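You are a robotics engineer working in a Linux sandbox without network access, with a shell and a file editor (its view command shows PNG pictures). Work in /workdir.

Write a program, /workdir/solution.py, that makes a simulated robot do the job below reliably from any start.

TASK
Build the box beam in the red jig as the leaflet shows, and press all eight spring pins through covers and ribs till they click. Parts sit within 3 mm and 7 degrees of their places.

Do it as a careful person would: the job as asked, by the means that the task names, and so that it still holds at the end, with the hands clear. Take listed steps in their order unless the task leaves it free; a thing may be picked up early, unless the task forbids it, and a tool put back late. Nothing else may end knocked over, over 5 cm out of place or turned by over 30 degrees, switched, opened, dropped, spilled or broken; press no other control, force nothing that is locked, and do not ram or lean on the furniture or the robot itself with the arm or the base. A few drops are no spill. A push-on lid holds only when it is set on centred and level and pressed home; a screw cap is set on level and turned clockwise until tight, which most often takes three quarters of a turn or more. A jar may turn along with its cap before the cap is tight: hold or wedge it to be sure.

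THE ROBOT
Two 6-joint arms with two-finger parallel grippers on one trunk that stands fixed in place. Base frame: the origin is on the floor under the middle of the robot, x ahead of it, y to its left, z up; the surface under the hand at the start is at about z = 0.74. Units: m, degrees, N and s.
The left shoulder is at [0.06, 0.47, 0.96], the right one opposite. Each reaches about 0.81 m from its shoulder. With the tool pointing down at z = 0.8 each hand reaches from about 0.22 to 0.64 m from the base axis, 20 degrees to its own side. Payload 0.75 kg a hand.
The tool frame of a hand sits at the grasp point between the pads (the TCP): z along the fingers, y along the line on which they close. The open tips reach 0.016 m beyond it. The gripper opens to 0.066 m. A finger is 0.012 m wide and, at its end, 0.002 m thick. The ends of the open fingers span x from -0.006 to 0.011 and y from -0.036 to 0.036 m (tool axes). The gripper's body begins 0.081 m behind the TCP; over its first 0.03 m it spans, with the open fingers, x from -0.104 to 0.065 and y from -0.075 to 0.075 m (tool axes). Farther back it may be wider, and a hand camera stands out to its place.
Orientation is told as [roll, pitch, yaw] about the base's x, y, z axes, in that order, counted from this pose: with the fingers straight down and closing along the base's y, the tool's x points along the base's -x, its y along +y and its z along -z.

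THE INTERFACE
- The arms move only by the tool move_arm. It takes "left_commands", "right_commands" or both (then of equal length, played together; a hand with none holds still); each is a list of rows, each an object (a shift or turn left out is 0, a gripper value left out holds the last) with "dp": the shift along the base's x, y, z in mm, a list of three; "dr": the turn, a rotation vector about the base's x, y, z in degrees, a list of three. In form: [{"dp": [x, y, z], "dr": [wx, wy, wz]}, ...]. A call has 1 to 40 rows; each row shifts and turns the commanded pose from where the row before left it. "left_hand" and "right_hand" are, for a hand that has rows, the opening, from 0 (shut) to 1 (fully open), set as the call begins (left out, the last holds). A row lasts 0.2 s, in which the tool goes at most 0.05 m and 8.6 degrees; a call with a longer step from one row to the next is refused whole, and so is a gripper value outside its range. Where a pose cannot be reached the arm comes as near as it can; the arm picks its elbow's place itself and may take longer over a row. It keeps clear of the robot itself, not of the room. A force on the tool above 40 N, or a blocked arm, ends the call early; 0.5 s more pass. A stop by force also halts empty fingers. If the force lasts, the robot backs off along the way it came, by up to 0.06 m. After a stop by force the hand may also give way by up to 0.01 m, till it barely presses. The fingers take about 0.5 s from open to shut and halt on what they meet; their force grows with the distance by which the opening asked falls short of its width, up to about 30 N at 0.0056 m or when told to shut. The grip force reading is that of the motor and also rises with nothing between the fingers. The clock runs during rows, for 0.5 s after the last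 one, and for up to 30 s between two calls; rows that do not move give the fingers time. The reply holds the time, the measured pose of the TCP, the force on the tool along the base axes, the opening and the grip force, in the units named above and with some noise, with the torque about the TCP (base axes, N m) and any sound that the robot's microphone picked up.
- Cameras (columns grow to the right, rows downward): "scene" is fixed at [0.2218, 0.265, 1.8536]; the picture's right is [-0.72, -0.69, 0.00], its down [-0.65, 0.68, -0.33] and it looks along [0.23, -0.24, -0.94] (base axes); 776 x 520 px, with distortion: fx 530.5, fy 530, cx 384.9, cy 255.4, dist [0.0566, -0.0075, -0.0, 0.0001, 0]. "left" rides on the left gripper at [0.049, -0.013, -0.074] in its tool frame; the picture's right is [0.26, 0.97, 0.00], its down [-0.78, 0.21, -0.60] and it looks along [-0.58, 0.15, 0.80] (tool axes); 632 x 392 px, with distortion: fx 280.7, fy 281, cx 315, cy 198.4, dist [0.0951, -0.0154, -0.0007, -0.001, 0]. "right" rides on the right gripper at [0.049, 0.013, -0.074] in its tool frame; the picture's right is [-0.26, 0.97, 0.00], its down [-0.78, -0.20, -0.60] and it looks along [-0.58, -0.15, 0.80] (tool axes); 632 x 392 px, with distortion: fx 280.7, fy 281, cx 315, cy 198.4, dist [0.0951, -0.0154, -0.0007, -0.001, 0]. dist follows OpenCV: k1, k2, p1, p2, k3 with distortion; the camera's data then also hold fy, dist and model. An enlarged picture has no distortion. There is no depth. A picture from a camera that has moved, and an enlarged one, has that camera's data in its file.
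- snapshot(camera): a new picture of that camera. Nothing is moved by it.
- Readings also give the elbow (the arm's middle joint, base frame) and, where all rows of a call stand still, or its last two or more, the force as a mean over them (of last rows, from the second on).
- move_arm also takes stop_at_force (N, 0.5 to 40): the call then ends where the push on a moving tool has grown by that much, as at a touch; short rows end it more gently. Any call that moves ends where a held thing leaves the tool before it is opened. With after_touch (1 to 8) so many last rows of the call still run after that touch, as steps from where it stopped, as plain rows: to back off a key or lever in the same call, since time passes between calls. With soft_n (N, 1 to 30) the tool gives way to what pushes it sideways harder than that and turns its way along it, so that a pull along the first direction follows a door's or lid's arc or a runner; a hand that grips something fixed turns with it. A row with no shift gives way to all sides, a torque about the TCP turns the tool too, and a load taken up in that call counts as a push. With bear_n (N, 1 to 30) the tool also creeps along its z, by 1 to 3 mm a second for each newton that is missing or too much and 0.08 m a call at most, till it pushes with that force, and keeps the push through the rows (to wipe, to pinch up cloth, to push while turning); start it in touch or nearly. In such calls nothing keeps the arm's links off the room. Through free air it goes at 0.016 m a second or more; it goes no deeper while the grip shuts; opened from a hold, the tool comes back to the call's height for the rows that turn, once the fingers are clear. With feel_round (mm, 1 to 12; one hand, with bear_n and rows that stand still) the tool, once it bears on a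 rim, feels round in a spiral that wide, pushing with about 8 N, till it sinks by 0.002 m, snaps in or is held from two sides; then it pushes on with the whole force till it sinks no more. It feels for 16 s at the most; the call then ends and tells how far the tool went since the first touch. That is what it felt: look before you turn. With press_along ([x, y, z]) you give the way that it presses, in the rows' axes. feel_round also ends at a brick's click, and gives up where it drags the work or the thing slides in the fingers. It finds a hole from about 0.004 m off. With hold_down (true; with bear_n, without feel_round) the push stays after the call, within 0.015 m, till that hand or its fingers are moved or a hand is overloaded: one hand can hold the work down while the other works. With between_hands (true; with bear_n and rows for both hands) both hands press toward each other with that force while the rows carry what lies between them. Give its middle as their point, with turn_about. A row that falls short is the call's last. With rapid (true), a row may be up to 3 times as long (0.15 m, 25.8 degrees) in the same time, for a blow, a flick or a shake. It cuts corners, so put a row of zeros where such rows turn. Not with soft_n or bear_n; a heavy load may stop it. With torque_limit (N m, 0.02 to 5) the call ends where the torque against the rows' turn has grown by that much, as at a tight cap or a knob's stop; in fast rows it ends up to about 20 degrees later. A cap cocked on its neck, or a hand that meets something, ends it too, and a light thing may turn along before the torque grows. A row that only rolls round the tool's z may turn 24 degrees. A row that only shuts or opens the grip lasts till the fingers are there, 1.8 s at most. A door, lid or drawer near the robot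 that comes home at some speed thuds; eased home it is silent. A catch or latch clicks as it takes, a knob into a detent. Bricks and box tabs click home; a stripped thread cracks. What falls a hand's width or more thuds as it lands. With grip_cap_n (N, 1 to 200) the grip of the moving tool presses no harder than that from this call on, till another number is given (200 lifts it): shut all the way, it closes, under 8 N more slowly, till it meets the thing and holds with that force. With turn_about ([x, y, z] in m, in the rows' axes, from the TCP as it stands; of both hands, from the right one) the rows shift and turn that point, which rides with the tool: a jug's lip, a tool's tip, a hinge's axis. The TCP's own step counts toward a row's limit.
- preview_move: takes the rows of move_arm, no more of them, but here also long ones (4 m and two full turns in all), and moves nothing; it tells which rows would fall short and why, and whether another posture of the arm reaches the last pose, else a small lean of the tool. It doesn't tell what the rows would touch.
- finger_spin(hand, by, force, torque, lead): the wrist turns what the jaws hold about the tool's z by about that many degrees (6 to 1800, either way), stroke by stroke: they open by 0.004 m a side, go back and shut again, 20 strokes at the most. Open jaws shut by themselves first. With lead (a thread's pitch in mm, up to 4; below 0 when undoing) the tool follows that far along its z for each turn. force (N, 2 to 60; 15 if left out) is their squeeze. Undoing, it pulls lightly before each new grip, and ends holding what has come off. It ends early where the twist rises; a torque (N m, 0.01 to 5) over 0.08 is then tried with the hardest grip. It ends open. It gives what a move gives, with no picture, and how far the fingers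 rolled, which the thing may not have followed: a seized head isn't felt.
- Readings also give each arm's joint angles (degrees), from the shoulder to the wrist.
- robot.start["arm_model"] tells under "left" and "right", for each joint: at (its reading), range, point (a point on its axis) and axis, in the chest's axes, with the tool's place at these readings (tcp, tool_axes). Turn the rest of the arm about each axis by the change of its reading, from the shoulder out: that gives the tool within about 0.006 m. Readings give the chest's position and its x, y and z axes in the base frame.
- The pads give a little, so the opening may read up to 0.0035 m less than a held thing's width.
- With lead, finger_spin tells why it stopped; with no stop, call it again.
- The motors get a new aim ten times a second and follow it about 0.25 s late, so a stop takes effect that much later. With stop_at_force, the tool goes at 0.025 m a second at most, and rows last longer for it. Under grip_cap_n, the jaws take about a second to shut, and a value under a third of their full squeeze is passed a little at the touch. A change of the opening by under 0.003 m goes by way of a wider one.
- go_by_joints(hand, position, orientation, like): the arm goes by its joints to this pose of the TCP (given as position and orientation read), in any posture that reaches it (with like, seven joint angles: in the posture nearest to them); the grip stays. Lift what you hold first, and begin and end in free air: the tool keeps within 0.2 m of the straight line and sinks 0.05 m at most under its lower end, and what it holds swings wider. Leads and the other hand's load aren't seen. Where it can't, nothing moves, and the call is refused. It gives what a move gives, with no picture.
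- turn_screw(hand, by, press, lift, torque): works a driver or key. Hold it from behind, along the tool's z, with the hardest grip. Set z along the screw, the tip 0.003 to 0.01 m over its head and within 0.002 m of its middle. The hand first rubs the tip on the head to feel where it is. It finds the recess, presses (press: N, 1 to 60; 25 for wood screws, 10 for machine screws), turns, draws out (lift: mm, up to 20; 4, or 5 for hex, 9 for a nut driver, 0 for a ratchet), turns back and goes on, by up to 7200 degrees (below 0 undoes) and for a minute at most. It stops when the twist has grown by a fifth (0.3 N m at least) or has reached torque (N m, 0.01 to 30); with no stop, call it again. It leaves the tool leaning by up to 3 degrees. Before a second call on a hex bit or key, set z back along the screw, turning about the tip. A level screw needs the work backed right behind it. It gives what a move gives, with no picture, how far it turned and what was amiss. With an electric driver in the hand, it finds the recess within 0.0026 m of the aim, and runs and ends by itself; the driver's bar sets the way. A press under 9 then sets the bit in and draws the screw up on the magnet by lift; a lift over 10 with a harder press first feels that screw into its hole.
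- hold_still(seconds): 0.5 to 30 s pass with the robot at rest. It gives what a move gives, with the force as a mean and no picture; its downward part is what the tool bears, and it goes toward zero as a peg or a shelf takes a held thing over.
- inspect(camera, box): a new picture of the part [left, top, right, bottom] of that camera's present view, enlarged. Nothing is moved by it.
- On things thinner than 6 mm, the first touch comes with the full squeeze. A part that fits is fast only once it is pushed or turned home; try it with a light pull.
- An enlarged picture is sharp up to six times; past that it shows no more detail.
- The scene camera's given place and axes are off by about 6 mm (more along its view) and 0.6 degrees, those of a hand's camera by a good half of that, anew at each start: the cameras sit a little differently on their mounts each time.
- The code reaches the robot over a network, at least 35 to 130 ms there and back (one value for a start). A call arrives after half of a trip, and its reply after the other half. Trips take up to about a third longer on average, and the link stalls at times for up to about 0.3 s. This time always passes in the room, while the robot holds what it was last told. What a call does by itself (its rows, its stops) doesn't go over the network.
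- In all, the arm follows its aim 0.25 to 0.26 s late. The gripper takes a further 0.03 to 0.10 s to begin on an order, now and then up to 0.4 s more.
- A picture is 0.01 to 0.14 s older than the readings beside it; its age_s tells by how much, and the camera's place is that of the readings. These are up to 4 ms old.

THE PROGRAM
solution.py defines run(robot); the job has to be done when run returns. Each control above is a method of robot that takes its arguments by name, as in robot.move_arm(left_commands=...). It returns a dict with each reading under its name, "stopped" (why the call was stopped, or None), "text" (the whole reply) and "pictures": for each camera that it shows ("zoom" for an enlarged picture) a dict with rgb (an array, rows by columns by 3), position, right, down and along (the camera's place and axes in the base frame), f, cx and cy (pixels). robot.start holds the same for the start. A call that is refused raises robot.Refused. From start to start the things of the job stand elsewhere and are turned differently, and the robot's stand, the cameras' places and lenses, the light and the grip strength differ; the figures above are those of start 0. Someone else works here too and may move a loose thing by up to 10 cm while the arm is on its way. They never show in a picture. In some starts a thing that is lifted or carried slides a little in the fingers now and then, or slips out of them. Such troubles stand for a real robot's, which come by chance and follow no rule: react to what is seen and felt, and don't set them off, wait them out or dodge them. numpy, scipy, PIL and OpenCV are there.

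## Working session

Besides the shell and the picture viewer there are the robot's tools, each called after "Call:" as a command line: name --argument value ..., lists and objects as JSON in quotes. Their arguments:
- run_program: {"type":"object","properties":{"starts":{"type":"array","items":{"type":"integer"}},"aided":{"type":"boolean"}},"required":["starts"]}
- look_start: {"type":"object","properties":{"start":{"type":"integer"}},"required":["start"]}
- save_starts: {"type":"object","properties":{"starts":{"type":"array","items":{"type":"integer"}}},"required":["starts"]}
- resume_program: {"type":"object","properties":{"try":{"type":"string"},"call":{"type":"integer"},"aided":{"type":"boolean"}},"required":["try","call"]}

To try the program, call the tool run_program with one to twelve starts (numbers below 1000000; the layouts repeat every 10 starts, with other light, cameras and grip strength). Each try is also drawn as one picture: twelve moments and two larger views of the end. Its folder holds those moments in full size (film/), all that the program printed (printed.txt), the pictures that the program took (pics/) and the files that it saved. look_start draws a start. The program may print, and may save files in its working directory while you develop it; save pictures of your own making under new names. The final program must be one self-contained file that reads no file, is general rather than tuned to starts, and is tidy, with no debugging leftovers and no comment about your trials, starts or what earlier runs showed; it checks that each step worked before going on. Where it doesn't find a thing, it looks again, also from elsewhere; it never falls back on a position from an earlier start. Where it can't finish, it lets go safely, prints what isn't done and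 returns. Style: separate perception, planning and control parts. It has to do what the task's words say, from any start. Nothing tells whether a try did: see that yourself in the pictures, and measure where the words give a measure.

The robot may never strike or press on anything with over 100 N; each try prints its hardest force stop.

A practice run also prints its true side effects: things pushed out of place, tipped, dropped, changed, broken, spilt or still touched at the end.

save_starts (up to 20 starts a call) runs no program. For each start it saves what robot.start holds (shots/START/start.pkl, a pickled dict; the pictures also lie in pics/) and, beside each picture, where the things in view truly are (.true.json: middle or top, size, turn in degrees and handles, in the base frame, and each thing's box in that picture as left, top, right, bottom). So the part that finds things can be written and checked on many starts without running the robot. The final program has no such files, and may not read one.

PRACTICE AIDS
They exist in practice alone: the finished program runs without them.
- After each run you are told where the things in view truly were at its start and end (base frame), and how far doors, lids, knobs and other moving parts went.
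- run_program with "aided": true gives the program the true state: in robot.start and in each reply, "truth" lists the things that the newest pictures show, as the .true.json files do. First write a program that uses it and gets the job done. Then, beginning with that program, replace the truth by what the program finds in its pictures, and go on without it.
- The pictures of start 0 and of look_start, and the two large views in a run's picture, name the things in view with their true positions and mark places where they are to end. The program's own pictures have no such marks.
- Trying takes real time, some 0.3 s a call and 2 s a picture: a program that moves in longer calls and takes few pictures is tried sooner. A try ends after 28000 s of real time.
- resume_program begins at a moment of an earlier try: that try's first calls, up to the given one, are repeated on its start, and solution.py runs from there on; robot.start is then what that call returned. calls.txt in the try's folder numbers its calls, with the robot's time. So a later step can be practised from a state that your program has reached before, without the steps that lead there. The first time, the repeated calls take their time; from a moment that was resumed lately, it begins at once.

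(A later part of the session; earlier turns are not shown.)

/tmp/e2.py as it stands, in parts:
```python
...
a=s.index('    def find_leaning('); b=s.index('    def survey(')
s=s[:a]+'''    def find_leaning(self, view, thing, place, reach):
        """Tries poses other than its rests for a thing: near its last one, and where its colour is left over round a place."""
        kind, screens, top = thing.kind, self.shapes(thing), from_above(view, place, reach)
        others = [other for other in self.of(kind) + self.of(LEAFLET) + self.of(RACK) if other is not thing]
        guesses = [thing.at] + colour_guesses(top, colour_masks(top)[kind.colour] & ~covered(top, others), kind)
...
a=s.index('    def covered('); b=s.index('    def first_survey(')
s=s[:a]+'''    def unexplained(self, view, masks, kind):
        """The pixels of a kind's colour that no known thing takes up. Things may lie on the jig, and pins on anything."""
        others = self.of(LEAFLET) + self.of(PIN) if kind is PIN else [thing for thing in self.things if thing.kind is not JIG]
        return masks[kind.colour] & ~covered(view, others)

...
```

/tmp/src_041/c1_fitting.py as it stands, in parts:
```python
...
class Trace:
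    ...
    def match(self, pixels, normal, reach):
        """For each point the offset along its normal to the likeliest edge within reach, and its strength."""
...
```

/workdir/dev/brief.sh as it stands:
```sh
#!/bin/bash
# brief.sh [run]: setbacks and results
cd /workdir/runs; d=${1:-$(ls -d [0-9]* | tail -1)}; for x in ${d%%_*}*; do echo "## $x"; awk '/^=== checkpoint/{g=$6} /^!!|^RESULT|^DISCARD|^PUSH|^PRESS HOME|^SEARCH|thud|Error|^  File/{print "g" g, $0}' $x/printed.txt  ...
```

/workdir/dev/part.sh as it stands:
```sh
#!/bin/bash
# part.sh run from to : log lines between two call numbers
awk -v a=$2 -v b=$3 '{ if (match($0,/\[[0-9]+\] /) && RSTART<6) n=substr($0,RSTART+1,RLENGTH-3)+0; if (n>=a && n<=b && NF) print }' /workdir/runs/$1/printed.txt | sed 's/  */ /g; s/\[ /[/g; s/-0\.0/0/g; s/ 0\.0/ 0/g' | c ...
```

Call:
run_program --starts '[68,63,65,69]'

```text
start 68: the program ran to its end; ended at 1954 s after 888 calls; force stops 0; side effects: none; picture: runs/043_start68/film.png
truly, at the start (base frame, m): notched channel middle [0.386, 0.0, 0.763], turned -112.0 degrees; flanged rib middle [0.437, 0.316, 0.759], turned 82.0 degrees; flanged rib middle [0.655, 0.202, 0.759], turned -165.0 degrees; flanged rib middle [0.595, 0.433, 0.759], turned -33.0 degrees; flanged rib middle [0.424, 0.249, 0.759], turned 12.0 degrees; baffle plate middle [0.595, 0.33, 0.779], turned -90.0 degrees; baffle plate middle [0.595, 0.29, 0.779], turned -90.0 degrees; baffle plate middle [0.595, 0.25, 0.779], turned -90.0 degrees; hat cover middle [0.34, -0.399, 0.748], turned -93.0 degrees; hat cover middle [0.443, -0.237, 0.748], turned 2.0 degrees; spring pin middle [0.642, -0.052, 0.746], turned -118.0 degrees; spring pin middle [0.516, -0.159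, 0.755], turned -3.0 degrees; spring pin middle [0.656, -0.125, 0.746], turned 134.0 degrees; spring pin middle [0.334, -0.28, 0.746], turned -144.0 degrees; spring pin middle [0.496, 0.074, 0.755], turned -82.0 degrees; spring pin middle [0.593, -0.422, 0.746], turned 92.0 degrees
truly, at the end (base frame, m): notched channel middle [0.555, 0.01, 0.773], turned -90.0 degrees; baffle plate middle [0.556, -0.118, 0.785], turned 90.0 degrees; baffle plate middle [0.556, 0.01, 0.785], turned -90.0 degrees; baffle plate middle [0.556, 0.139, 0.785], turned -90.0 degrees; hat cover middle [0.555, -0.053, 0.798], turned 90.0 degrees; hat cover middle [0.556, 0.074, 0.798], turned -90.0 degrees; spring pin middle [0.572, 0.105, 0.803], turned 141.0 degrees; spring pin middle [0.539, 0.044, 0.803], turned 107.0 degrees; spring pin middle [0.539, -0.083, 0.803], turned 110.0 degrees; spring pin middle [0.539, 0.105, 0.803], turned 129.0 degrees; spring pin middle [0.572, -0.024, 0.803], turned 123.0 degrees; spring pin middle [0.572, -0.083, 0.803], turned 6.0 degrees; spring pin middle [0.572, 0.044, 0.803], turned 117.0 degrees; spring pin middle [0.539, -0.024, 0.803], turned 102.0 degrees; spacer sleeve middle [0.432, 0.859, 0.769], turned -90.0 degrees; spacer sleeve middle [0.432, 0.913, 0.769], turned -90.0 degrees

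start 63: the program ran to its end; ended at 1870 s after 866 calls; force stops 0; side effects: none; picture: runs/043_start63/film.png
truly, at the start (base frame, m): notched channel middle [0.371, 0.101, 0.763], turned -85.0 degrees; flanged rib middle [0.397, 0.305, 0.759], turned 89.0 degrees; flanged rib middle [0.673, 0.198, 0.759], turned 102.0 degrees; flanged rib middle [0.646, 0.109, 0.759], turned -174.0 degrees; flanged rib middle [0.646, 0.323, 0.759], turned 137.0 degrees; baffle plate middle [0.545, 0.33, 0.779], turned -90.0 degrees; baffle plate middle [0.545, 0.29, 0.779], turned -90.0 degrees; baffle plate middle [0.545, 0.25, 0.779], turned -90.0 degrees; hat cover middle [0.272, -0.063, 0.748], turned 104.0 degrees; hat cover middle [0.42, -0.283, 0.748], turned -84.0 degrees; spring pin middle [0.749, -0.328, 0.746], turned 135.0 degrees; spring pin middle [0.292, -0.328, 0.746], turned -161.0 degrees; spring pin middle [0.325, -0.166, 0.746], turned 103.0 degrees; spring pin middle [0.332, -0.26, 0.746], turned -110.0 degrees; spring pin middle [0.41, -0.165, 0.746], turned -19.0 degrees; spring pin middle [0.626, -0.193, 0.746], turned -118.0 degrees
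truly, at the end (base frame, m): notched channel middle [0.505, 0.01, 0.773], turned 90.0 degrees; flanged rib middle [0.505, -0.022, 0.771], turned -90.0 degrees; flanged rib middle [0.505, -0.084, 0.771], turned 90.0 degrees; baffle plate middle [0.505, -0.118, 0.785], turned 90.0 degrees; baffle plate middle [0.505, 0.011, 0.785], turned -90.0 degrees; baffle plate middle [0.505, 0.138, 0.785], turned -90.0 degrees; hat cover middle [0.504, -0.053, 0.798], turned 90.0 degrees; hat cover middle [0.504, 0.074, 0.798], turned 90.0 degrees; spring pin middle [0.488, -0.023, 0.802], turned 59.0 degrees; spring pin middle [0.521, 0.105, 0.803], turned 105.0 degrees; spring pin middle [0.522, 0.044, 0.803], turned 95.0 degrees; spring pin middle [0.489, 0.044, 0.803], turned 103.0 degrees; spring pin middle [0.488, 0.105, 0.803], turned 140.0 degrees; spring pin middle [0.488, -0.083, 0.803], turned 93.0 degrees; spring pin middle [0.521, -0.083, 0.803], turned 75.0 degrees; spring pin middle [0.521, -0.023, 0.803], turned 85.0 degrees

start 65: the program ran to its end; ended at 1662 s after 769 calls; force stops 0; side effects: none; picture: runs/043_start65/film.png
truly, at the start (base frame, m): notched channel middle [0.378, -0.001, 0.763], turned 94.0 degrees; flanged rib middle [0.364, 0.207, 0.759], turned -17.0 degrees; flanged rib middle [0.375, 0.382, 0.759], turned 89.0 degrees; flanged rib middle [0.458, 0.429, 0.759], turned -146.0 degrees; flanged rib middle [0.666, 0.227, 0.759], turned -126.0 degrees; baffle plate middle [0.545, 0.38, 0.779], turned -90.0 degrees; baffle plate middle [0.545, 0.34, 0.779], turned -90.0 degrees; baffle plate middle [0.545, 0.3, 0.779], turned -90.0 degrees; hat cover middle [0.36, -0.292, 0.748], turned 118.0 degrees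; hat cover middle [0.493, -0.366, 0.748], turned -8.0 degrees; spring pin middle [0.627, -0.06, 0.746], turned -172.0 degrees; spring pin middle [0.625, 0.085, 0.746], turned -41.0 degrees; spring pin middle [0.27, 0.052, 0.746], turned 42.0 degrees; spring pin middle [0.407, -0.194, 0.746], turned 87.0 degrees; spring pin middle [0.673, -0.129, 0.746], turned 168.0 degrees; spring pin middle [0.442, -0.119, 0.746], turned -159.0 degrees
truly, at the end (base frame, m): notched channel middle [0.505, 0.06, 0.773], turned 90.0 degrees; flanged rib middle [0.505, -0.035, 0.771], turned 90.0 degrees; flanged rib middle [0.505, 0.028, 0.771], turned -90.0 degrees; baffle plate middle [0.506, -0.068, 0.785], turned 90.0 degrees; baffle plate middle [0.506, 0.06, 0.785], turned -90.0 degrees; baffle plate middle [0.505, 0.188, 0.785], turned 90.0 degrees; hat cover middle [0.505, 0.124, 0.798], turned 90.0 degrees; hat cover middle [0.505, -0.003, 0.798], turned -90.0 degrees; spring pin middle [0.488, 0.026, 0.803], turned 179.0 degrees; spring pin middle [0.522, 0.154, 0.803], turned 119.0 degrees; spring pin middle [0.521, 0.095, 0.803], turned 102.0 degrees; spring pin middle [0.489, 0.154, 0.803], turned 136.0 degrees; spring pin middle [0.488, -0.034, 0.803], turned 92.0 degrees; spring pin middle [0.522, 0.027, 0.803], turned 57.0 degrees; spring pin middle [0.488, 0.095, 0.803], turned 88.0 degrees; spring pin middle [0.521, -0.034, 0.803], turned 105.0 degrees

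start 69: the program ran to its end; ended at 1718 s after 796 calls; force stops 0; side effects: none; picture: runs/043_start69/film.png
truly, at the start (base frame, m): notched channel middle [0.43, 0.003, 0.763], turned -91.0 degrees; flanged rib middle [0.335, 0.25, 0.759], turned 172.0 degrees; flanged rib middle [0.551, 0.401, 0.759], turned 100.0 degrees; flanged rib middle [0.708, 0.134, 0.759], turned -164.0 degrees; flanged rib middle [0.438, 0.419, 0.759], turned 165.0 degrees; baffle plate middle [0.595, 0.33, 0.779], turned -90.0 degrees; baffle plate middle [0.595, 0.29, 0.779], turned -90.0 degrees; baffle plate middle [0.595, 0.25, 0.779], turned -90.0 degrees; hat cover middle [0.328, -0.219, 0.748], turned -91.0 degrees; hat cover middle [0.438, -0.237, 0.748], turned 113.0 degrees; spring pin middle [0.65, -0.228, 0.746], turned 49.0 degrees; spring pin middle [0.679, -0.443, 0.746], turned -152.0 degrees; spring pin middle [0.356, -0.377, 0.746], turned -179.0 degrees; spring pin middle [0.648, -0.061, 0.746], turned 153.0 degrees; spring pin middle [0.432, -0.395, 0.746], turned -77.0 degrees; spring pin middle [0.346, 0.046, 0.746], turned -84.0 degrees
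truly, at the end (base frame, m): notched channel middle [0.555, 0.01, 0.773], turned -90.0 degrees; flanged rib middle [0.556, -0.022, 0.771], turned -90.0 degrees; flanged rib middle [0.555, -0.084, 0.771], turned 90.0 degrees; flanged rib middle [0.555, 0.043, 0.771], turned 90.0 degrees; baffle plate middle [0.555, -0.118, 0.785], turned 90.0 degrees; baffle plate middle [0.556, 0.01, 0.785], turned -90.0 degrees; baffle plate middle [0.556, 0.138, 0.785], turned -90.0 degrees; hat cover middle [0.556, 0.074, 0.798], turned -90.0 degrees; hat cover middle [0.556, -0.053, 0.798], turned -90.0 degrees; spring pin middle [0.538, -0.083, 0.803], turned 118.0 degrees; spring pin middle [0.539, 0.044, 0.803], turned 136.0 degrees; spring pin middle [0.539, 0.105, 0.803], turned 148.0 degrees; spring pin middle [0.572, 0.105, 0.803], turned 108.0 degrees; spring pin middle [0.572, -0.023, 0.803], turned 52.0 degrees; spring pin middle [0.572, 0.044, 0.803], turned 87.0 degrees; spring pin middle [0.572, -0.083, 0.803], turned 93.0 degrees
```

```bash
cd /workdir && dev/brief.sh 043; cat /tmp/rand0.txt | cut -c1-260
```

```text
## 043_start63
g0) !! [50] the channel is not where it was
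g8) !! [365] the cover is not seen in the fingers
g14) !! [698] the pin slides aside
g17) !! [828] the fingers shut to 11 mm on the pin
g18) RESULT 18 calls 866 real 1781
## 043_start65
g16) !! [662] the fingers shut to 11 mm on the pin
g16) !! [664] the pin is not seen in the fingers
g16) DISCARD pin
g18) RESULT 18 calls 769 real 1613
## 043_start68
g1) !! [123] the rib is held up, 8 mm short
g8) !! [398] the right arm's move ended early: stopped in row 10 (right hand): the held thing left the tool
g9) !! [492] the cover has slid in the fingers
g13) !! [635] the fingers shut to 0 mm on the pin
g17) !! [846] the pin is not seen in the fingers
g18) RESULT 18 calls 888 real 1810
## 043_start69
g4) !! [246] the rib is held up, 8 mm short
g18) RESULT 18 calls 796 real 1659
0 jig [555.  60.] ok 49s | 
1 jig [505.  10.] ok 42s | 
2 jig [555. -40.] ok 58s | 
3 jig [555. -90.] ok 41s | 
4 jig [555. 110.] ok 57s | 
5 jig [555. 110.] ok 71s | 
6 jig [505.  10.] ok 49s | 
7 jig [555.  60.] ok 43s | 
8 jig [555. -40.] FAIL g0 loop 288s | push channel(442,56) | push channel(433,62) | push channel(424,69) | push channel(425,81) | push channel(429,84) | push channel(438,88) | push channel(440,100) | push channel(438,91) | push channel(440,87) | push channel(4
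9 jig [505. 110.] ok 37s | push pin(621,-2)
10 jig [555. 110.] ok 36s | 
11 jig [505. -90.] ok 41s | 
12 jig [555. -40.] ok 43s | 
13 jig [555. 110.] ok 35s | 
14 jig [505. 110.] ok 42s | 
15 jig [555.  60.] ok 43s | 
16 jig [555.  10.] ok 43s | 
17 jig [555. 110.] ok 34s | 
18 jig [555. -40.] ok 34s | pin(635,34) take 6.8 all 8.9 l t44L o30 w12 sk[36  0]
19 jig [555.  10.] ok 44s | 
20 jig [555. -40.] ok 39s | cover(669,-134) take 5.0 all 12.1 r t47L o66.0 w15 sk[-36   0]
21 jig [505.  60.] ok 42s | 
22 jig [555. -40.] ok 49s | 
23 jig [505.  60.] ok 47s | push pin(619,-32) | push pin(611,-23)
24 jig [505. -40.] ok 33s | 
25 jig [555. -90.] ok 38s | 
26 jig [555.  10.] ok 42s | 
27 jig [505.  60.] ok 51s | 
28 jig [555. 110.] ok 50s | 
29 jig [555. -90.] ok 62s | 
30 jig [505. -40.] ok 50s | 
31 jig [555. 110.] ok 43s | 
32 jig [555. -90.] ok 44s | push cover(685,-253)
33 jig [555.  10.] ok 50s | 
34 jig [505. -90.] ok 56s | 
35 jig [505. -40.] ok 65s | pin(620,54) take 7.6 all 7.8 l t36H o32 w12 sk[ 0 36]
36 jig [505. -90.] ok 36s | 
37 jig [505.  60.] ok 37s | 
38 jig [505.  10.] ok 40s | 
39 jig [555.  10.] ok 49s | 
```

```bash
cd /workdir && dev/part.sh 043_start68 105 150 150 | grep -v 'glide\|seen_pl\|resting'; echo; dev/part.sh 043_start69 230 266 150 | grep -v 'glide\|seen_pl\|resting'
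```

```text
 [105] hold #0 0.57/0.52 0.57/0.52 d [-0.2 0.2 -0.1 0.3 0.2 0]
 [107] step h51 [-0.3 -0.6 52.0] rot 0.5
 [108] step h47 [-0.1 0.6 47.2] rot 0.8
 [109] hold #0 0.57/0.54 0.57/0.54 d [0.1 0.1 0 0.2 -0.1 0.1]
 [110] step h36 [1.5 -1.2 37.5] rot 0.3
 [111] step h27 [0.3 -1.0 27.2] rot 0.7
 [112] step h21 [2.2 -2.5 26.8] rot 0.8
 [113] press 5 at [559.0 42.8 812.0] F [-6.5 7.9 1.7] w 17.0
 [114] hold #0 0.59/0.52 0.60/0.54 d [-0.7 0.5 0.4 0.8 1.2 0.1]
 [115] step h17 [0.6 0.1 17.1] rot 0.3
 [116] step h8 [0.5 -0.7 9.5] rot 0.6
 [117] step h0 [1.5 -1.2 9.1] rot 1.0
 [118] press 5 at [560.1 41.1 801.0] F [-6.2 3.6 9.8] w 17.0
 [119] hold #0 0.60/0.54 0.61/0.56 d [-0.6 0.4 0.1 0.3 0.7 -0.4]
 [120] press 8 at [559.9 41.0 800.9] F [-0.3 -2.4 11.2] w 17.0
 [121] hold #0 0.60/0.53 0.60/0.54 d [-0.2 0.1 0 0.2 0.1 0]
 [122] press 11 at [559.8 41.0 800.7] F [-10.8 9.8 15.5] w 17.0
 [123] hold #0 0.60/0.54 0.60/0.54 d [0 0.1 0 0.1 -0.1 -0.1]
!! [123] the rib is held up, 8 mm short
the rib is held up, 8 mm short
 [125] hold #0 0.55/0.51 0.55/0.51 d [0.5 -0.3 -0.1 -0.3 -0.6 0.1]
SET DOWN [356. 0. 740.] t44L
 [127] hold #0 0.64/0.55 0.64/0.55 d [0.1 -0.1 0 -0.1 -0.2 -0.1]
 [129] step h3 [0.5 0 3.3] rot 0.9
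 [130] step h-1 [0.6 -0.8 1.2] rot 0.5
 [131] grip 38 -> 37.7 force 0.1
PICK rib [356. -1. 759.] by left t42L o38 w18 sk[0 0] cost 0.5 final True
 [136] step h4 [0.3 -0.4 4.8] rot 0.2
 [137] step h0 [0 -1.1 -0.6] rot 0.8
 [138] grip 0 -> 16.8 force 31.9
 [140] hold #0 0.64/0.57 0.65/0.57 d [0.3 0.9 1.3 0.9 -0.1 -0.6]
BUILD IN rib [33. 0. 2.] by left t42L bend 44
 [142] hold #0 0.56/0.51 0.53/0.34 d [-0.2 0.1 0 0.2 0.1 0.1]
 [144] step h51 [0.4 -0.9 52.7] rot 0.7
 [145] step h47 [1.6 -1.6 51.1] rot 0.2
 [147] step h51 [-0.7 0.9 47.7] rot 0.5
 [148] step h47 [0.2 0.1 48.6] rot 0.4
 [149] hold #0 0.56/0.53 0.56/0.53 d [0.1 0.1 0 0.2 -0.1 0.1]
 [150] step h36 [0.2 0.3 34.7] rot 0.4

 [230] hold #0 0.45/0.43 0.45/0.43 0.45/0.43 d [0.1 0.6 0.2 0.8 -0.2 -0.1]
 [232] step h51 [-1.1 -1.1 49.7] rot 0.5
 [233] step h47 [0.7 -0.3 46.2] rot 0.5
 [234] hold #0 0.46/0.43 0.46/0.44 0.46/0.44 d [-0.3 0.6 0 0.8 0.3 0]
 [235] step h36 [1.9 1.4 37.1] rot 1.0
 [236] step h27 [-0.1 -0.2 25.2] rot 1.0
 [237] step h21 [-0.1 -0.9 20.0] rot 0.9
 [238] step h17 [0.3 -0.6 16.0] rot 0.9
 [239] step h8 [0.6 0.2 10.9] rot 0.9
 [240] step h0 [2.3 0 8.4] rot 0.3
 [241] press 5 at [553.9 -84.4 801.8] F [-8.9 -7.9 8.8] w 15.9
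 [242] hold #1 0.36/0.30 0.44/0.42 0.44/0.42 d [-2.0 0.3 0.3 1.0 3.5 -0.3]
 [243] press 8 at [553.8 -84.5 801.7] F [1.4 1.8 9.8] w 15.9
 [244] hold #0 0.45/0.43 0.45/0.43 0.45/0.43 d [0.1 0.1 0 0.1 -0.1 0]
 [245] press 11 at [553.8 -84.5 801.3] F [3.3 6.1 14.3] w 15.9
 [246] hold #0 0.44/0.41 0.45/0.42 0.44/0.42 d [0.2 0 0 0.1 -0.4 -0.1]
!! [246] the rib is held up, 8 mm short
the rib is held up, 8 mm short
 [248] hold #0 0.47/0.43 0.47/0.44 0.47/0.44 d [0.6 0.2 -0.1 0.2 -0.7 0]
BUILD IN rib [-95. 0. 2.] by right t27L bend 44
 [250] hold #0 0.47/0.44 0.46/0.43 0.46/0.43 d [0.1 0 0.1 0 -0.3 -0.2]
 [256] look_across 0.65/0.58 n382 d [0.2 -1.3 -0.7 0.1 0.5 0]
 [258] step h51 [1.7 0.2 51.8] rot 0.5
 [259] step h47 [-0.6 -1.4 43.8] rot 0.4
 [261] step h51 [-1.6 -0.6 51.1] rot 0.7
 [262] step h47 [-0.2 -0.7 47.6] rot 0.8
 [263] hold #0 0.46/0.42 0.48/0.43 0.48/0.43 d [-0.1 0.8 0 0.9 0.1 0]
 [264] step h36 [0.4 1.5 36.7] rot 1.0
 [265] step h27 [-0.2 0.7 25.2] rot 1.1
 [266] step h21 [0.1 -2.7 18.0] rot 0.8
```

```bash
cd /workdir && F='glide\|seen_pl'; dev/part.sh 043_start63 356 372 150 | grep -v "$F"; echo; dev/part.sh 043_start63 686 712 150 | grep -v "$F"; echo; dev/part.sh 043_start63 820 836 150 | grep -v "$F"; echo;  dev/part.sh 043_start65 654 690 150 | grep -v "$F"
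```

```text
 [357] look_at [507. -116. 785.] from [-54. -168. 150.]
 [357] set #0 0.58/0.54 0.58/0.53 d [0.1 0 0.1 -0.2 0.2 -0.6]
=== checkpoint call 357 (goal 8) t=808 cpu=39
PICK cover [421. -282. 749.] by right t47L o35 w15 sk[0 0] cost 0 final False
 [359] resting_fit 0.53/0.48 n278 d [-0.6 1.0 -0.6 -0.1 -0.2 0]
 [361] step h4 [-0.5 -0.1 3.7] rot 0.2
 [362] step h0 [0.1 0.5 0.2] rot 0.2
 [363] grip 0 -> 15.6 force 29.0
 [365] hold #0 0.39/0.33 0.39/0.33 0.39/0.34 d [0.2 0.4 0.4 -0.3 0 0]
!! [365] the cover is not seen in the fingers
the cover is not seen in the fingers
 [367] hold #0 0.41/0.32 0.41/0.33 0.41/0.33 d [0.0 0.8 0.4 0.1 0.7 0.9]
SET DOWN [341. 110. 740.] t47L
 [370] hold #0 0.46/0.36 0.46/0.37 0.46/0.33 d [0.1 -0.1 0.1 0.1 -0.4 -0.7]
 [372] step h3 [1.1 0.6 4.1] rot 0.9

 [686] step h9 [1.3 1.0 13.5] rot 1.1
 [687] press 4 at [511.7 -80.3 838.1] F [1.9 2.5 5.7] w 12.7
 [689] step h20 [-1.1 -0.6 17.6] rot 0.6
 [690] step h16 [0.2 -0.7 15.4] rot 0.7
 [691] hold #0 0.50/0.46 0.53/0.47 d [-0.4 -0.4 0.1 -0.3 0.3 0]
 [692] step h13 [0.6 -0.9 12.8] rot 1.3
 [693] step h9 [0.9 0.3 10.2] rot 1.1
 [694] press 4 at [515.9 -77.7 835.3] F [-0.6 0.2 7.3] w 12.7
 [695] hold #0 0.49/0.39 0.55/0.43 d [0 -0.2 0.2 -0.2 0.1 0]
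 [696] press 8 at [517.2 -77.7 835.2] F [3.6 6.2 9.0] w 12.7
 [697] press 11 at [518.7 -77.9 834.4] F [0.6 0.9 12.5] w 12.7
 [698] press 14 at [522.0 -80.3 832.4] F [-0.5 -3.0 16.2] w 12.9
!! [698] the pin slides aside
the pin slides aside
 [700] hold #1 0.35/0.11 0.44/0.33 0.48/0.46 d [-3.0 0.2 2.1 -0.4 3.3 0]
BUILD IN pin [-94. -16.5 30.3] by right t50L bend 67
 [702] hold #1 0.42/0.29 0.47/0.40 0.52/0.49 d [-2.4 0.5 0.3 0.5 3.0 0]
 [707] look_across 0.68/0.61 n92 d [-7.6 0.9 0.6 1.2 10.0 -0.2]
 [709] step h20 [-1.0 2.1 19.2] rot 0.8
 [710] step h16 [0.9 -0.6 15.7] rot 0.8
 [712] step h20 [1.1 1.7 19.6] rot 0.9

 [821] resting_fit 0.58/0.50 n61 d [0.0 -2.5 -0.5 0.4 -0.4 1.2]
 [821] resting_fit 0.34/0.29 n72 d [-1.0 -1.3 -0.1 0.2 -0.2 -0.7]
PICK pin [751. -327. 746.] by right t40H o30 w12 sk[-12 0] cost 2.6 final False
 [824] resting_fit 0.45/0.30 n92 d [-0.7 0.2 -0.2 -0.1 0.1 0.1]
 [824] resting_fit 0.29/0.14 n90 d [-1.4 1.5 0.1 0.2 -0.2 3.8]
 [826] step h4 [3.0 0.1 6.4] rot 1.0
 [827] step h0 [1.4 -0.4 0.7] rot 1.4
 [828] grip 0 -> 10.7 force 8.9
!! [828] the fingers shut to 11 mm on the pin
the fingers shut to 11 mm on the pin
 [830] hold #2 0.15/0.06 0.32/0.22 0.46/0.43 d [-2.1 0.5 -0.7 -2.6 3.3 -7.2]
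SET DOWN [376. -106. 745.] t45H
 [833] hold #1 0.46/0.42 0.51/0.48 0.55/0.54 d [-0.4 -0.3 0 0.1 0.2 -1.3]
 [835] step h3 [0.7 0.3 2.7] rot 0.3
 [836] step h-1 [1.3 1.5 0.9] rot 0.8

 [658] resting_fit 0.60/0.49 n95 d [-1.4 -0.8 -0.9 0.6 -0.1 -1.1]
 [658] resting_fit 0.31/0.19 n90 d [2.9 0.7 0.5 1.0 -0.4 -9.8]
 [660] step h4 [-0.1 0.6 3.2] rot 0.2
 [661] step h0 [-0.4 0.3 0.7] rot 0.3
 [662] grip 0 -> 10.8 force 11.9
!! [662] the fingers shut to 11 mm on the pin
the fingers shut to 11 mm on the pin
 [664] hold #2 0.17/0.11 0.31/0.16 0.35/0.21 d [1.4 8.8 -3.2 3.6 -2.2 -4.1]
!! [664] the pin is not seen in the fingers
DISCARD pin
 [667] step h66 [0.3 -0.6 65.9] rot 0.3
 [668] step h59 [0.1 -0.4 58.5] rot 0.3
 [669] step h52 [-0.1 -0.5 51.9] rot 0.4
 [670] step h45 [-0.2 -0.3 44.2] rot 0.4
 [671] step h38 [0.0 0.4 38.3] rot 0.5
 [672] step h31 [0.0 -0.5 30.8] rot 0.5
 [673] step h24 [-0.3 -0.4 24.0] rot 0.7
 [674] step h17 [-2.0 -1.4 16.4] rot 0.9
 [675] step h10 [-3.0 -0.3 10.3] rot 1.4
 [676] step h3 [0.7 1.1 2.0] rot 1.1
 [677] grip 30.8 -> 30.4 force 0.1
SURVEY pin[634 -65 747] pin[359 -307 747]
PICK pin [359. -307. 747.] by right t34H o32 w12 sk[0 0] cost 0 final True
```

```bash
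cd /workdir && F='glide\|seen_pl'; dev/part.sh 043_start68 628 660 150 | grep -v "$F"; echo; dev/part.sh 043_start68 838 856 150 | grep -v "$F"
```

```text
=== checkpoint call 628 (goal 13) t=1375 cpu=103
PICK pin [594. -422. 747.] by right t3L o32 w12 sk[0 0] cost 0 final False
 [630] resting_fit 0.44/0.40 n98 d [-0.3 -0.5 -0.4 0 0.1 -1.1]
 [630] resting_fit 0.34/0.20 n97 d [0.3 -3.4 -0.1 -0.1 -0.1 -6.2]
 [632] step h4 [0.8 0.3 5.8] rot 0.5
 [633] step h0 [0.9 0.1 0.7] rot 0.4
 [634] grip 0 -> 0 force 24.7
 [635] grip 32 -> 32.1 force 0.1
!! [635] the fingers shut to 0 mm on the pin
the fingers shut to 0 mm on the pin
SURVEY pin[656 -125 746] pin[626 -466 746] pin[646 -299 747] pin[517 -161 751] pin[495 75 751]
PICK pin [517. -161. 751.] by right t11L o32 w12 sk[0 0] cost 0.3 final False
 [648] resting_fit 0.61/0.55 n120 d [-0.7 -0.7 -0.4 0 0 0.2]
 [648] resting_fit 0.45/0.36 n83 d [-1.0 2.2 0 0.6 -0.3 0.7]
 [648] resting_fit 0.30/0.20 n88 d [0.6 1.8 -0.2 0.3 -1.7 2.7]
 [650] step h4 [0.6 0.2 5.0] rot 0.5
 [651] step h0 [1.9 0.3 0.9] rot 0.7
 [652] grip 0 -> 13.2 force 7.4
 [653] grip 0 -> 12.7 force 32.2
 [655] hold #1 0.38/0.34 0.50/0.45 0.54/0.49 d [-0.7 0.1 0.2 -1.2 -0.7 1.7]
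SET DOWN [329. 31. 745.] t16H
 [658] hold #0 0.48/0.45 0.58/0.49 d [0.2 -0.2 -0.2 0 0 0.3]
 [660] step h3 [-0.8 -1.1 2.2] rot 0.5

 [839] resting_fit 0.76/0.63 n143 d [-0.1 0.2 -0.3 0.1 0 -0.1]
 [839] resting_fit 0.48/0.36 n100 d [0.7 -0.5 -0.6 0.5 0.4 0.4]
 [839] resting_fit 0.32/0.28 n100 d [2.2 -0.4 0.1 0.2 0.2 -3.3]
 [841] step h4 [-0.3 0.2 2.1] rot 0.4
 [842] step h0 [-0.2 -0.3 0] rot 0.5
 [843] grip 0 -> 11.4 force 5.6
 [844] grip 0 -> 10.6 force 28.0
 [846] hold #1 08/0.04 0.17/0.08 0.17/0.12 d [0.7 -0.5 -1.5 -4.3 -3.8 -1.1]
!! [846] the pin is not seen in the fingers
the pin is not seen in the fingers
 [848] hold #2 06/0.02 0.22/0.10 0.34/0.26 d [-0.1 -4.1 -10.7 -6.1 -4.8 -5.5]
SET DOWN [334. 18. 745.] t15L
 [851] hold #1 0.29/0.19 0.39/0.25 0.41/0.25 d [-0.2 1.3 1.8 7.2 6.1 -0.8]
SET DOWN [362. -1. 745.] t5L
 [853] hold #1 0.37/0.25 0.45/0.31 0.46/0.32 d [0.0 0.4 2.1 7.5 3.1 0.1]
SET DOWN [334. -26. 745.] t3H
 [855] hold #0 0.49/0.38 0.51/0.38 0.51/0.37 d [0 0 -0.1 0.1 0 0]
```

```bash
cd /workdir && dev/part.sh 043_start65 654 657 150 | grep PICK; dev/part.sh 043_start68 830 838 150 | grep PICK; python3 - <<'E'
import cv2,numpy as np,glob
L=[('043_start65',658),('043_start65',664),('043_start63',830),('043_start68',630),('043_start68',839),('043_start68',846),('043_start68',848),('043_start68',855),('043_start63',365)]
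ims=[cv2.imread('runs/%s/v%03d.jpg'%x)[60:620,300:1000] for x in L]
ims=[cv2.putText(cv2.resize(i,None,fx=0.72,fy=0.72,interpolation=cv2.INTER_AREA),'%s %d'%(x[0][-2:],x[1]),(5,20),0,0.7,(0,255,255),2) for i,x in zip(ims,L)]
cv2.imwrite('/tmp/m.jpg',np.vstack([np.hstack(ims[k:k+3]) for k in (0,3,6)]))
E
```

```text
PICK pin [646. -299. 747.] by right t30L o19 w12 sk[0 0] cost 4.5 final False
PICK pin [646. -299. 746.] by right t22L o19 w12 sk[0 0] cost 4.6 final False
```

View /tmp/m.jpg

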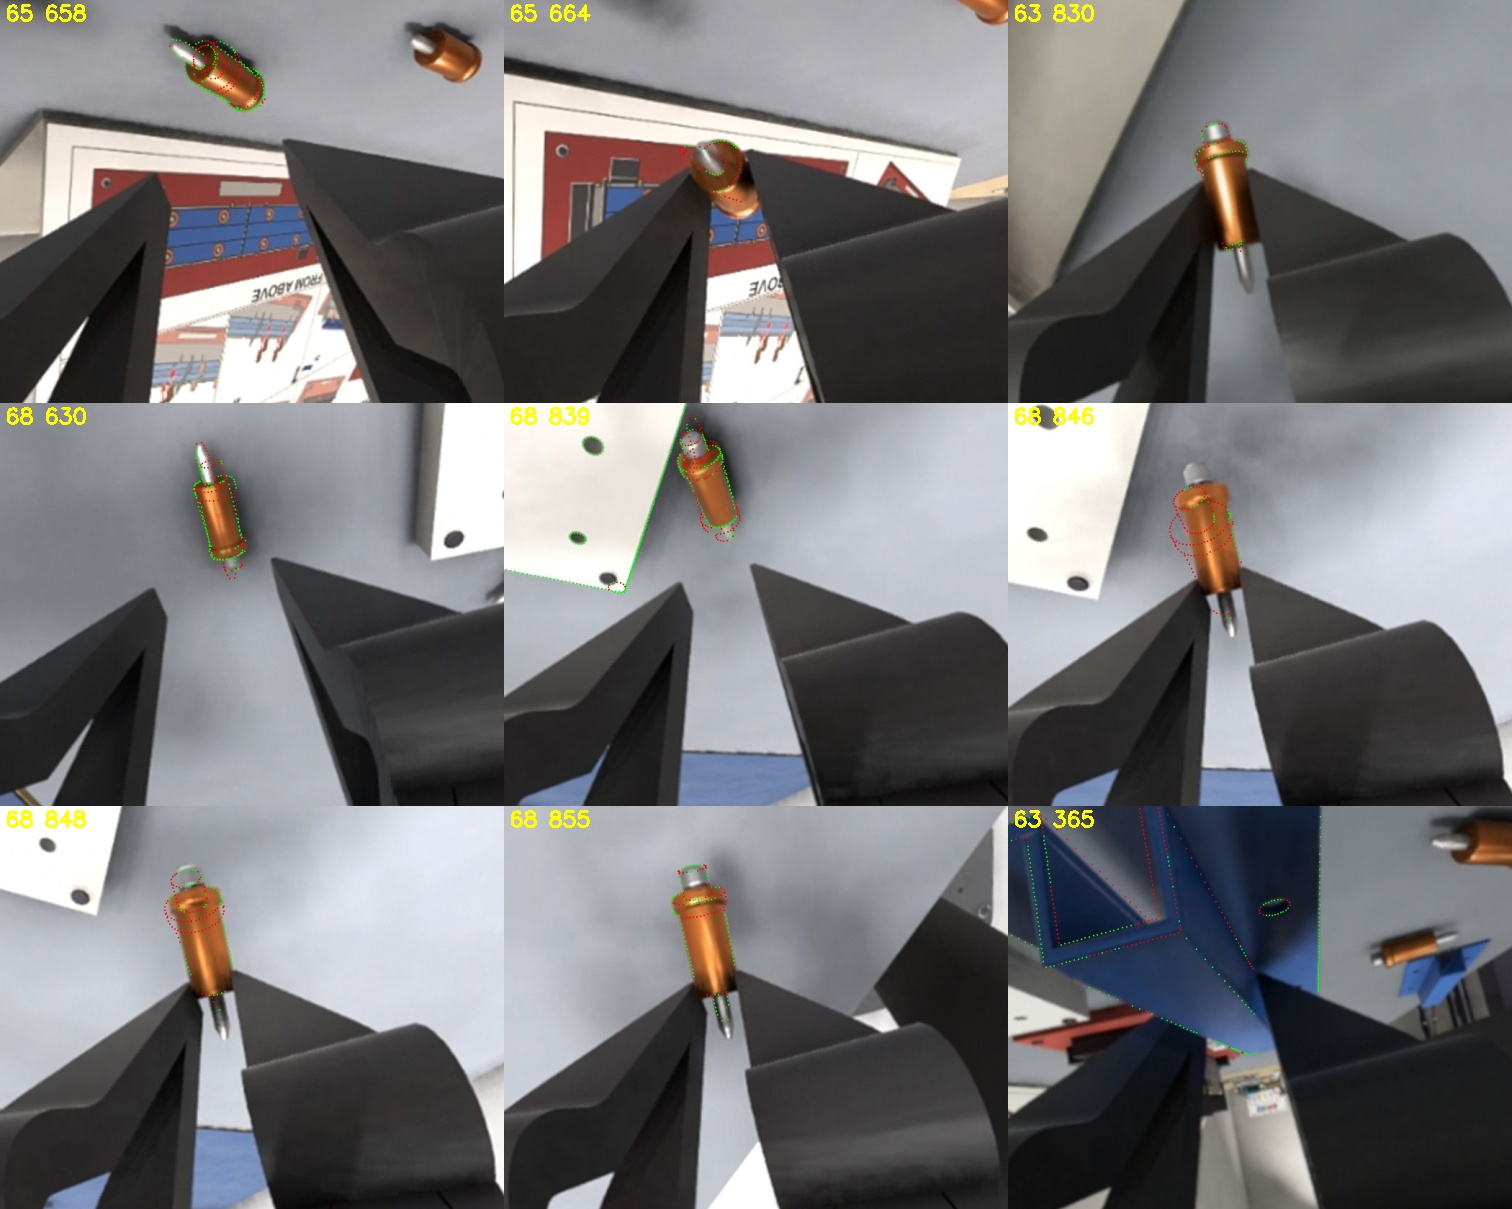

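```bash
cd /workdir && cat > /tmp/sup.py <<'E'
import re,glob,collections,numpy as np
D=collections.defaultdict(list)
for p in sorted(glob.glob('/workdir/runs/03[6-9]*/printed.txt')+glob.glob('/workdir/runs/0[4-9]*/printed.txt')):
    kind=None; run=p.split('/')[-2].replace('_start','_'); rest={}
    for l in open(p):
        m=re.match(r'(PICK|BUILD IN|PUSH) (\w+)',l)
        if m: kind=m[2]
        if l.startswith('PRESS HOME'): kind='pin'
        m=re.match(r'\s+\[(\d+)\] (hold|set) #(\d) (.*?) d ',l)
        if m:
            s,f=map(float,m[4].split()[int(m[3])].split('/')); D[m[2],kind].append((s,f,run,m[1]))
        m=re.match(r'\s+\[(\d+)\] (resting_fit|seen_place|look_across|hand_over) ([\d.]+)/([\d.]+)',l)
        if m:
            x=(float(m[3]),float(m[4]),run,m[1])
            if m[2]=='resting_fit': rest[m[1],kind]=max(rest.get((m[1],kind),x),x)
            else: D[m[2],kind if m[2]!='seen_place' else ''].append(x)
    for (n,kind),x in rest.items(): D['rest',kind].append(x)
for k in sorted(D,key=str):
    L=sorted(D[k]); a=np.array([x[:2] for x in L])
    print(k,len(L),'sup',np.percentile(a[:,0],[1,5,25,50]).round(2),'firm',np.percentile(a[:,1],[1,5,25,50]).round(2),'low:',' '.join('%.2f/%.2f@%s:%s'%x for x in L[:4]))
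E
python3 /tmp/sup.py
```

```text
('hand_over', 'baffle') 29 sup [0.57 0.6  0.65 0.69] firm [0.31 0.34 0.39 0.42] low: 0.56/0.43@042_62:422 0.60/0.42@043_69:360 0.61/0.39@037_12:260 0.63/0.49@037_17:226
('hand_over', 'rib') 3 sup [0.42 0.43 0.48 0.55] firm [0.33 0.35 0.41 0.49] low: 0.42/0.33@037_17:142 0.55/0.49@041_54:228 0.59/0.54@042_61:298
('hold', 'baffle') 342 sup [0.53 0.58 0.65 0.69] firm [0.32 0.36 0.47 0.57] low: 0.50/0.45@036_16:235 0.51/0.42@042_66:292 0.51/0.47@036_16:250 0.52/0.33@040_49:259
('hold', 'channel') 72 sup [0.56 0.57 0.63 0.7 ] firm [0.53 0.54 0.57 0.61] low: 0.55/0.53@042_60:127 0.56/0.53@036_10:102 0.56/0.54@036_10:106 0.57/0.52@042_66:104
('hold', 'cover') 356 sup [0.44 0.48 0.54 0.61] firm [0.34 0.38 0.45 0.55] low: 0.39/0.33@043_63:365 0.41/0.32@043_63:367 0.41/0.37@043_68:436 0.43/0.30@041_53:330
('hold', 'pin') 894 sup [0.35 0.41 0.48 0.52] firm [0.3  0.35 0.42 0.47] low: 0.17/0.08@043_68:846 0.33/0.31@042_62:789 0.33/0.31@042_66:831 0.34/0.26@043_68:848
('hold', 'rib') 520 sup [0.44 0.46 0.54 0.59] firm [0.38 0.42 0.48 0.54] low: 0.37/0.29@038_29:217 0.41/0.40@040_44:224 0.43/0.39@041_54:196 0.43/0.41@042_62:261
('look_across', 'baffle') 80 sup [0.72 0.73 0.75 0.77] firm [0.61 0.63 0.67 0.69] low: 0.72/0.59@041_54:278 0.72/0.61@043_69:292 0.73/0.63@040_44:294 0.73/0.67@042_62:389
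('look_across', 'cover') 13 sup [0.61 0.62 0.65 0.67] firm [0.6  0.6  0.61 0.61] low: 0.61/0.60@040_44:478 0.62/0.61@040_44:433 0.63/0.61@040_44:397 0.65/0.63@038_22:441
('look_across', 'pin') 12 sup [0.48 0.48 0.52 0.57] firm [0.36 0.38 0.44 0.52] low: 0.48/0.40@036_18:910 0.48/0.42@042_62:597 0.51/0.48@041_54:689 0.53/0.44@040_49:681
('look_across', 'rib') 11 sup [0.63 0.64 0.65 0.67] firm [0.56 0.57 0.6  0.63] low: 0.63/0.56@041_54:102 0.65/0.58@043_69:256 0.65/0.60@036_18:205 0.65/0.63@041_50:261
('rest', 'baffle') 48 sup [0.54 0.58 0.63 0.66] firm [0.35 0.4  0.44 0.54] low: 0.54/0.44@040_49:322 0.55/0.54@043_69:347 0.57/0.47@043_68:283 0.59/0.55@043_69:278
('rest', 'channel') 17 sup [0.28 0.42 0.58 0.7 ] firm [0.11 0.29 0.46 0.57] low: 0.24/0.06@043_63:50 0.47/0.39@041_50:176 0.50/0.46@042_60:115 0.52/0.35@042_66:92
('rest', 'cover') 48 sup [0.51 0.54 0.6  0.64] firm [0.45 0.5  0.55 0.6 ] low: 0.49/0.43@041_53:324 0.53/0.48@043_63:359 0.54/0.50@043_63:414 0.54/0.50@043_69:448
('rest', 'pin') 230 sup [0.37 0.41 0.46 0.5 ] firm [0.25 0.32 0.37 0.43] low: 0.01/0.01@042_62:47 0.30/0.06@042_62:830 0.36/0.26@043_68:695 0.38/0.32@042_66:592
('rest', 'rib') 115 sup [0.5  0.51 0.55 0.59] firm [0.43 0.45 0.52 0.55] low: 0.47/0.43@043_63:215 0.50/0.43@040_49:193 0.51/0.44@043_69:202 0.51/0.45@041_57:156
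('seen_place', '') 1817 sup [0.38 0.46 0.51 0.56] firm [0.15 0.3  0.41 0.47] low: 0.00/0.00@036_10:102 0.00/0.00@036_10:106 0.00/0.00@036_11:58 0.00/0.00@036_11:62
('set', 'baffle') 65 sup [0.55 0.57 0.59 0.63] firm [0.47 0.5  0.54 0.58] low: 0.53/0.48@043_65:243 0.56/0.49@036_16:259 0.56/0.55@040_44:308 0.57/0.50@041_54:422
('set', 'channel') 24 sup [0.53 0.58 0.6  0.64] firm [0.47 0.47 0.49 0.54] low: 0.51/0.49@042_60:135 0.58/0.52@036_10:114 0.59/0.47@038_29:90 0.59/0.51@042_66:112
('set', 'cover') 57 sup [0.63 0.64 0.69 0.72] firm [0.47 0.52 0.59 0.63] low: 0.62/0.49@043_63:442 0.64/0.53@041_54:545 0.64/0.54@041_54:574 0.64/0.59@041_54:604
('set', 'pin') 10 sup [0.14 0.16 0.48 0.49] firm [0.06 0.1  0.45 0.46] low: 0.14/0.05@036_11:460 0.18/0.17@036_11:458 0.48/0.46@036_16:529 0.48/0.46@042_60:551
('set', 'rib') 94 sup [0.48 0.49 0.53 0.56] firm [0.41 0.44 0.49 0.52] low: 0.47/0.45@042_62:272 0.48/0.42@038_29:113 0.48/0.42@040_49:122 0.49/0.43@043_69:118
```

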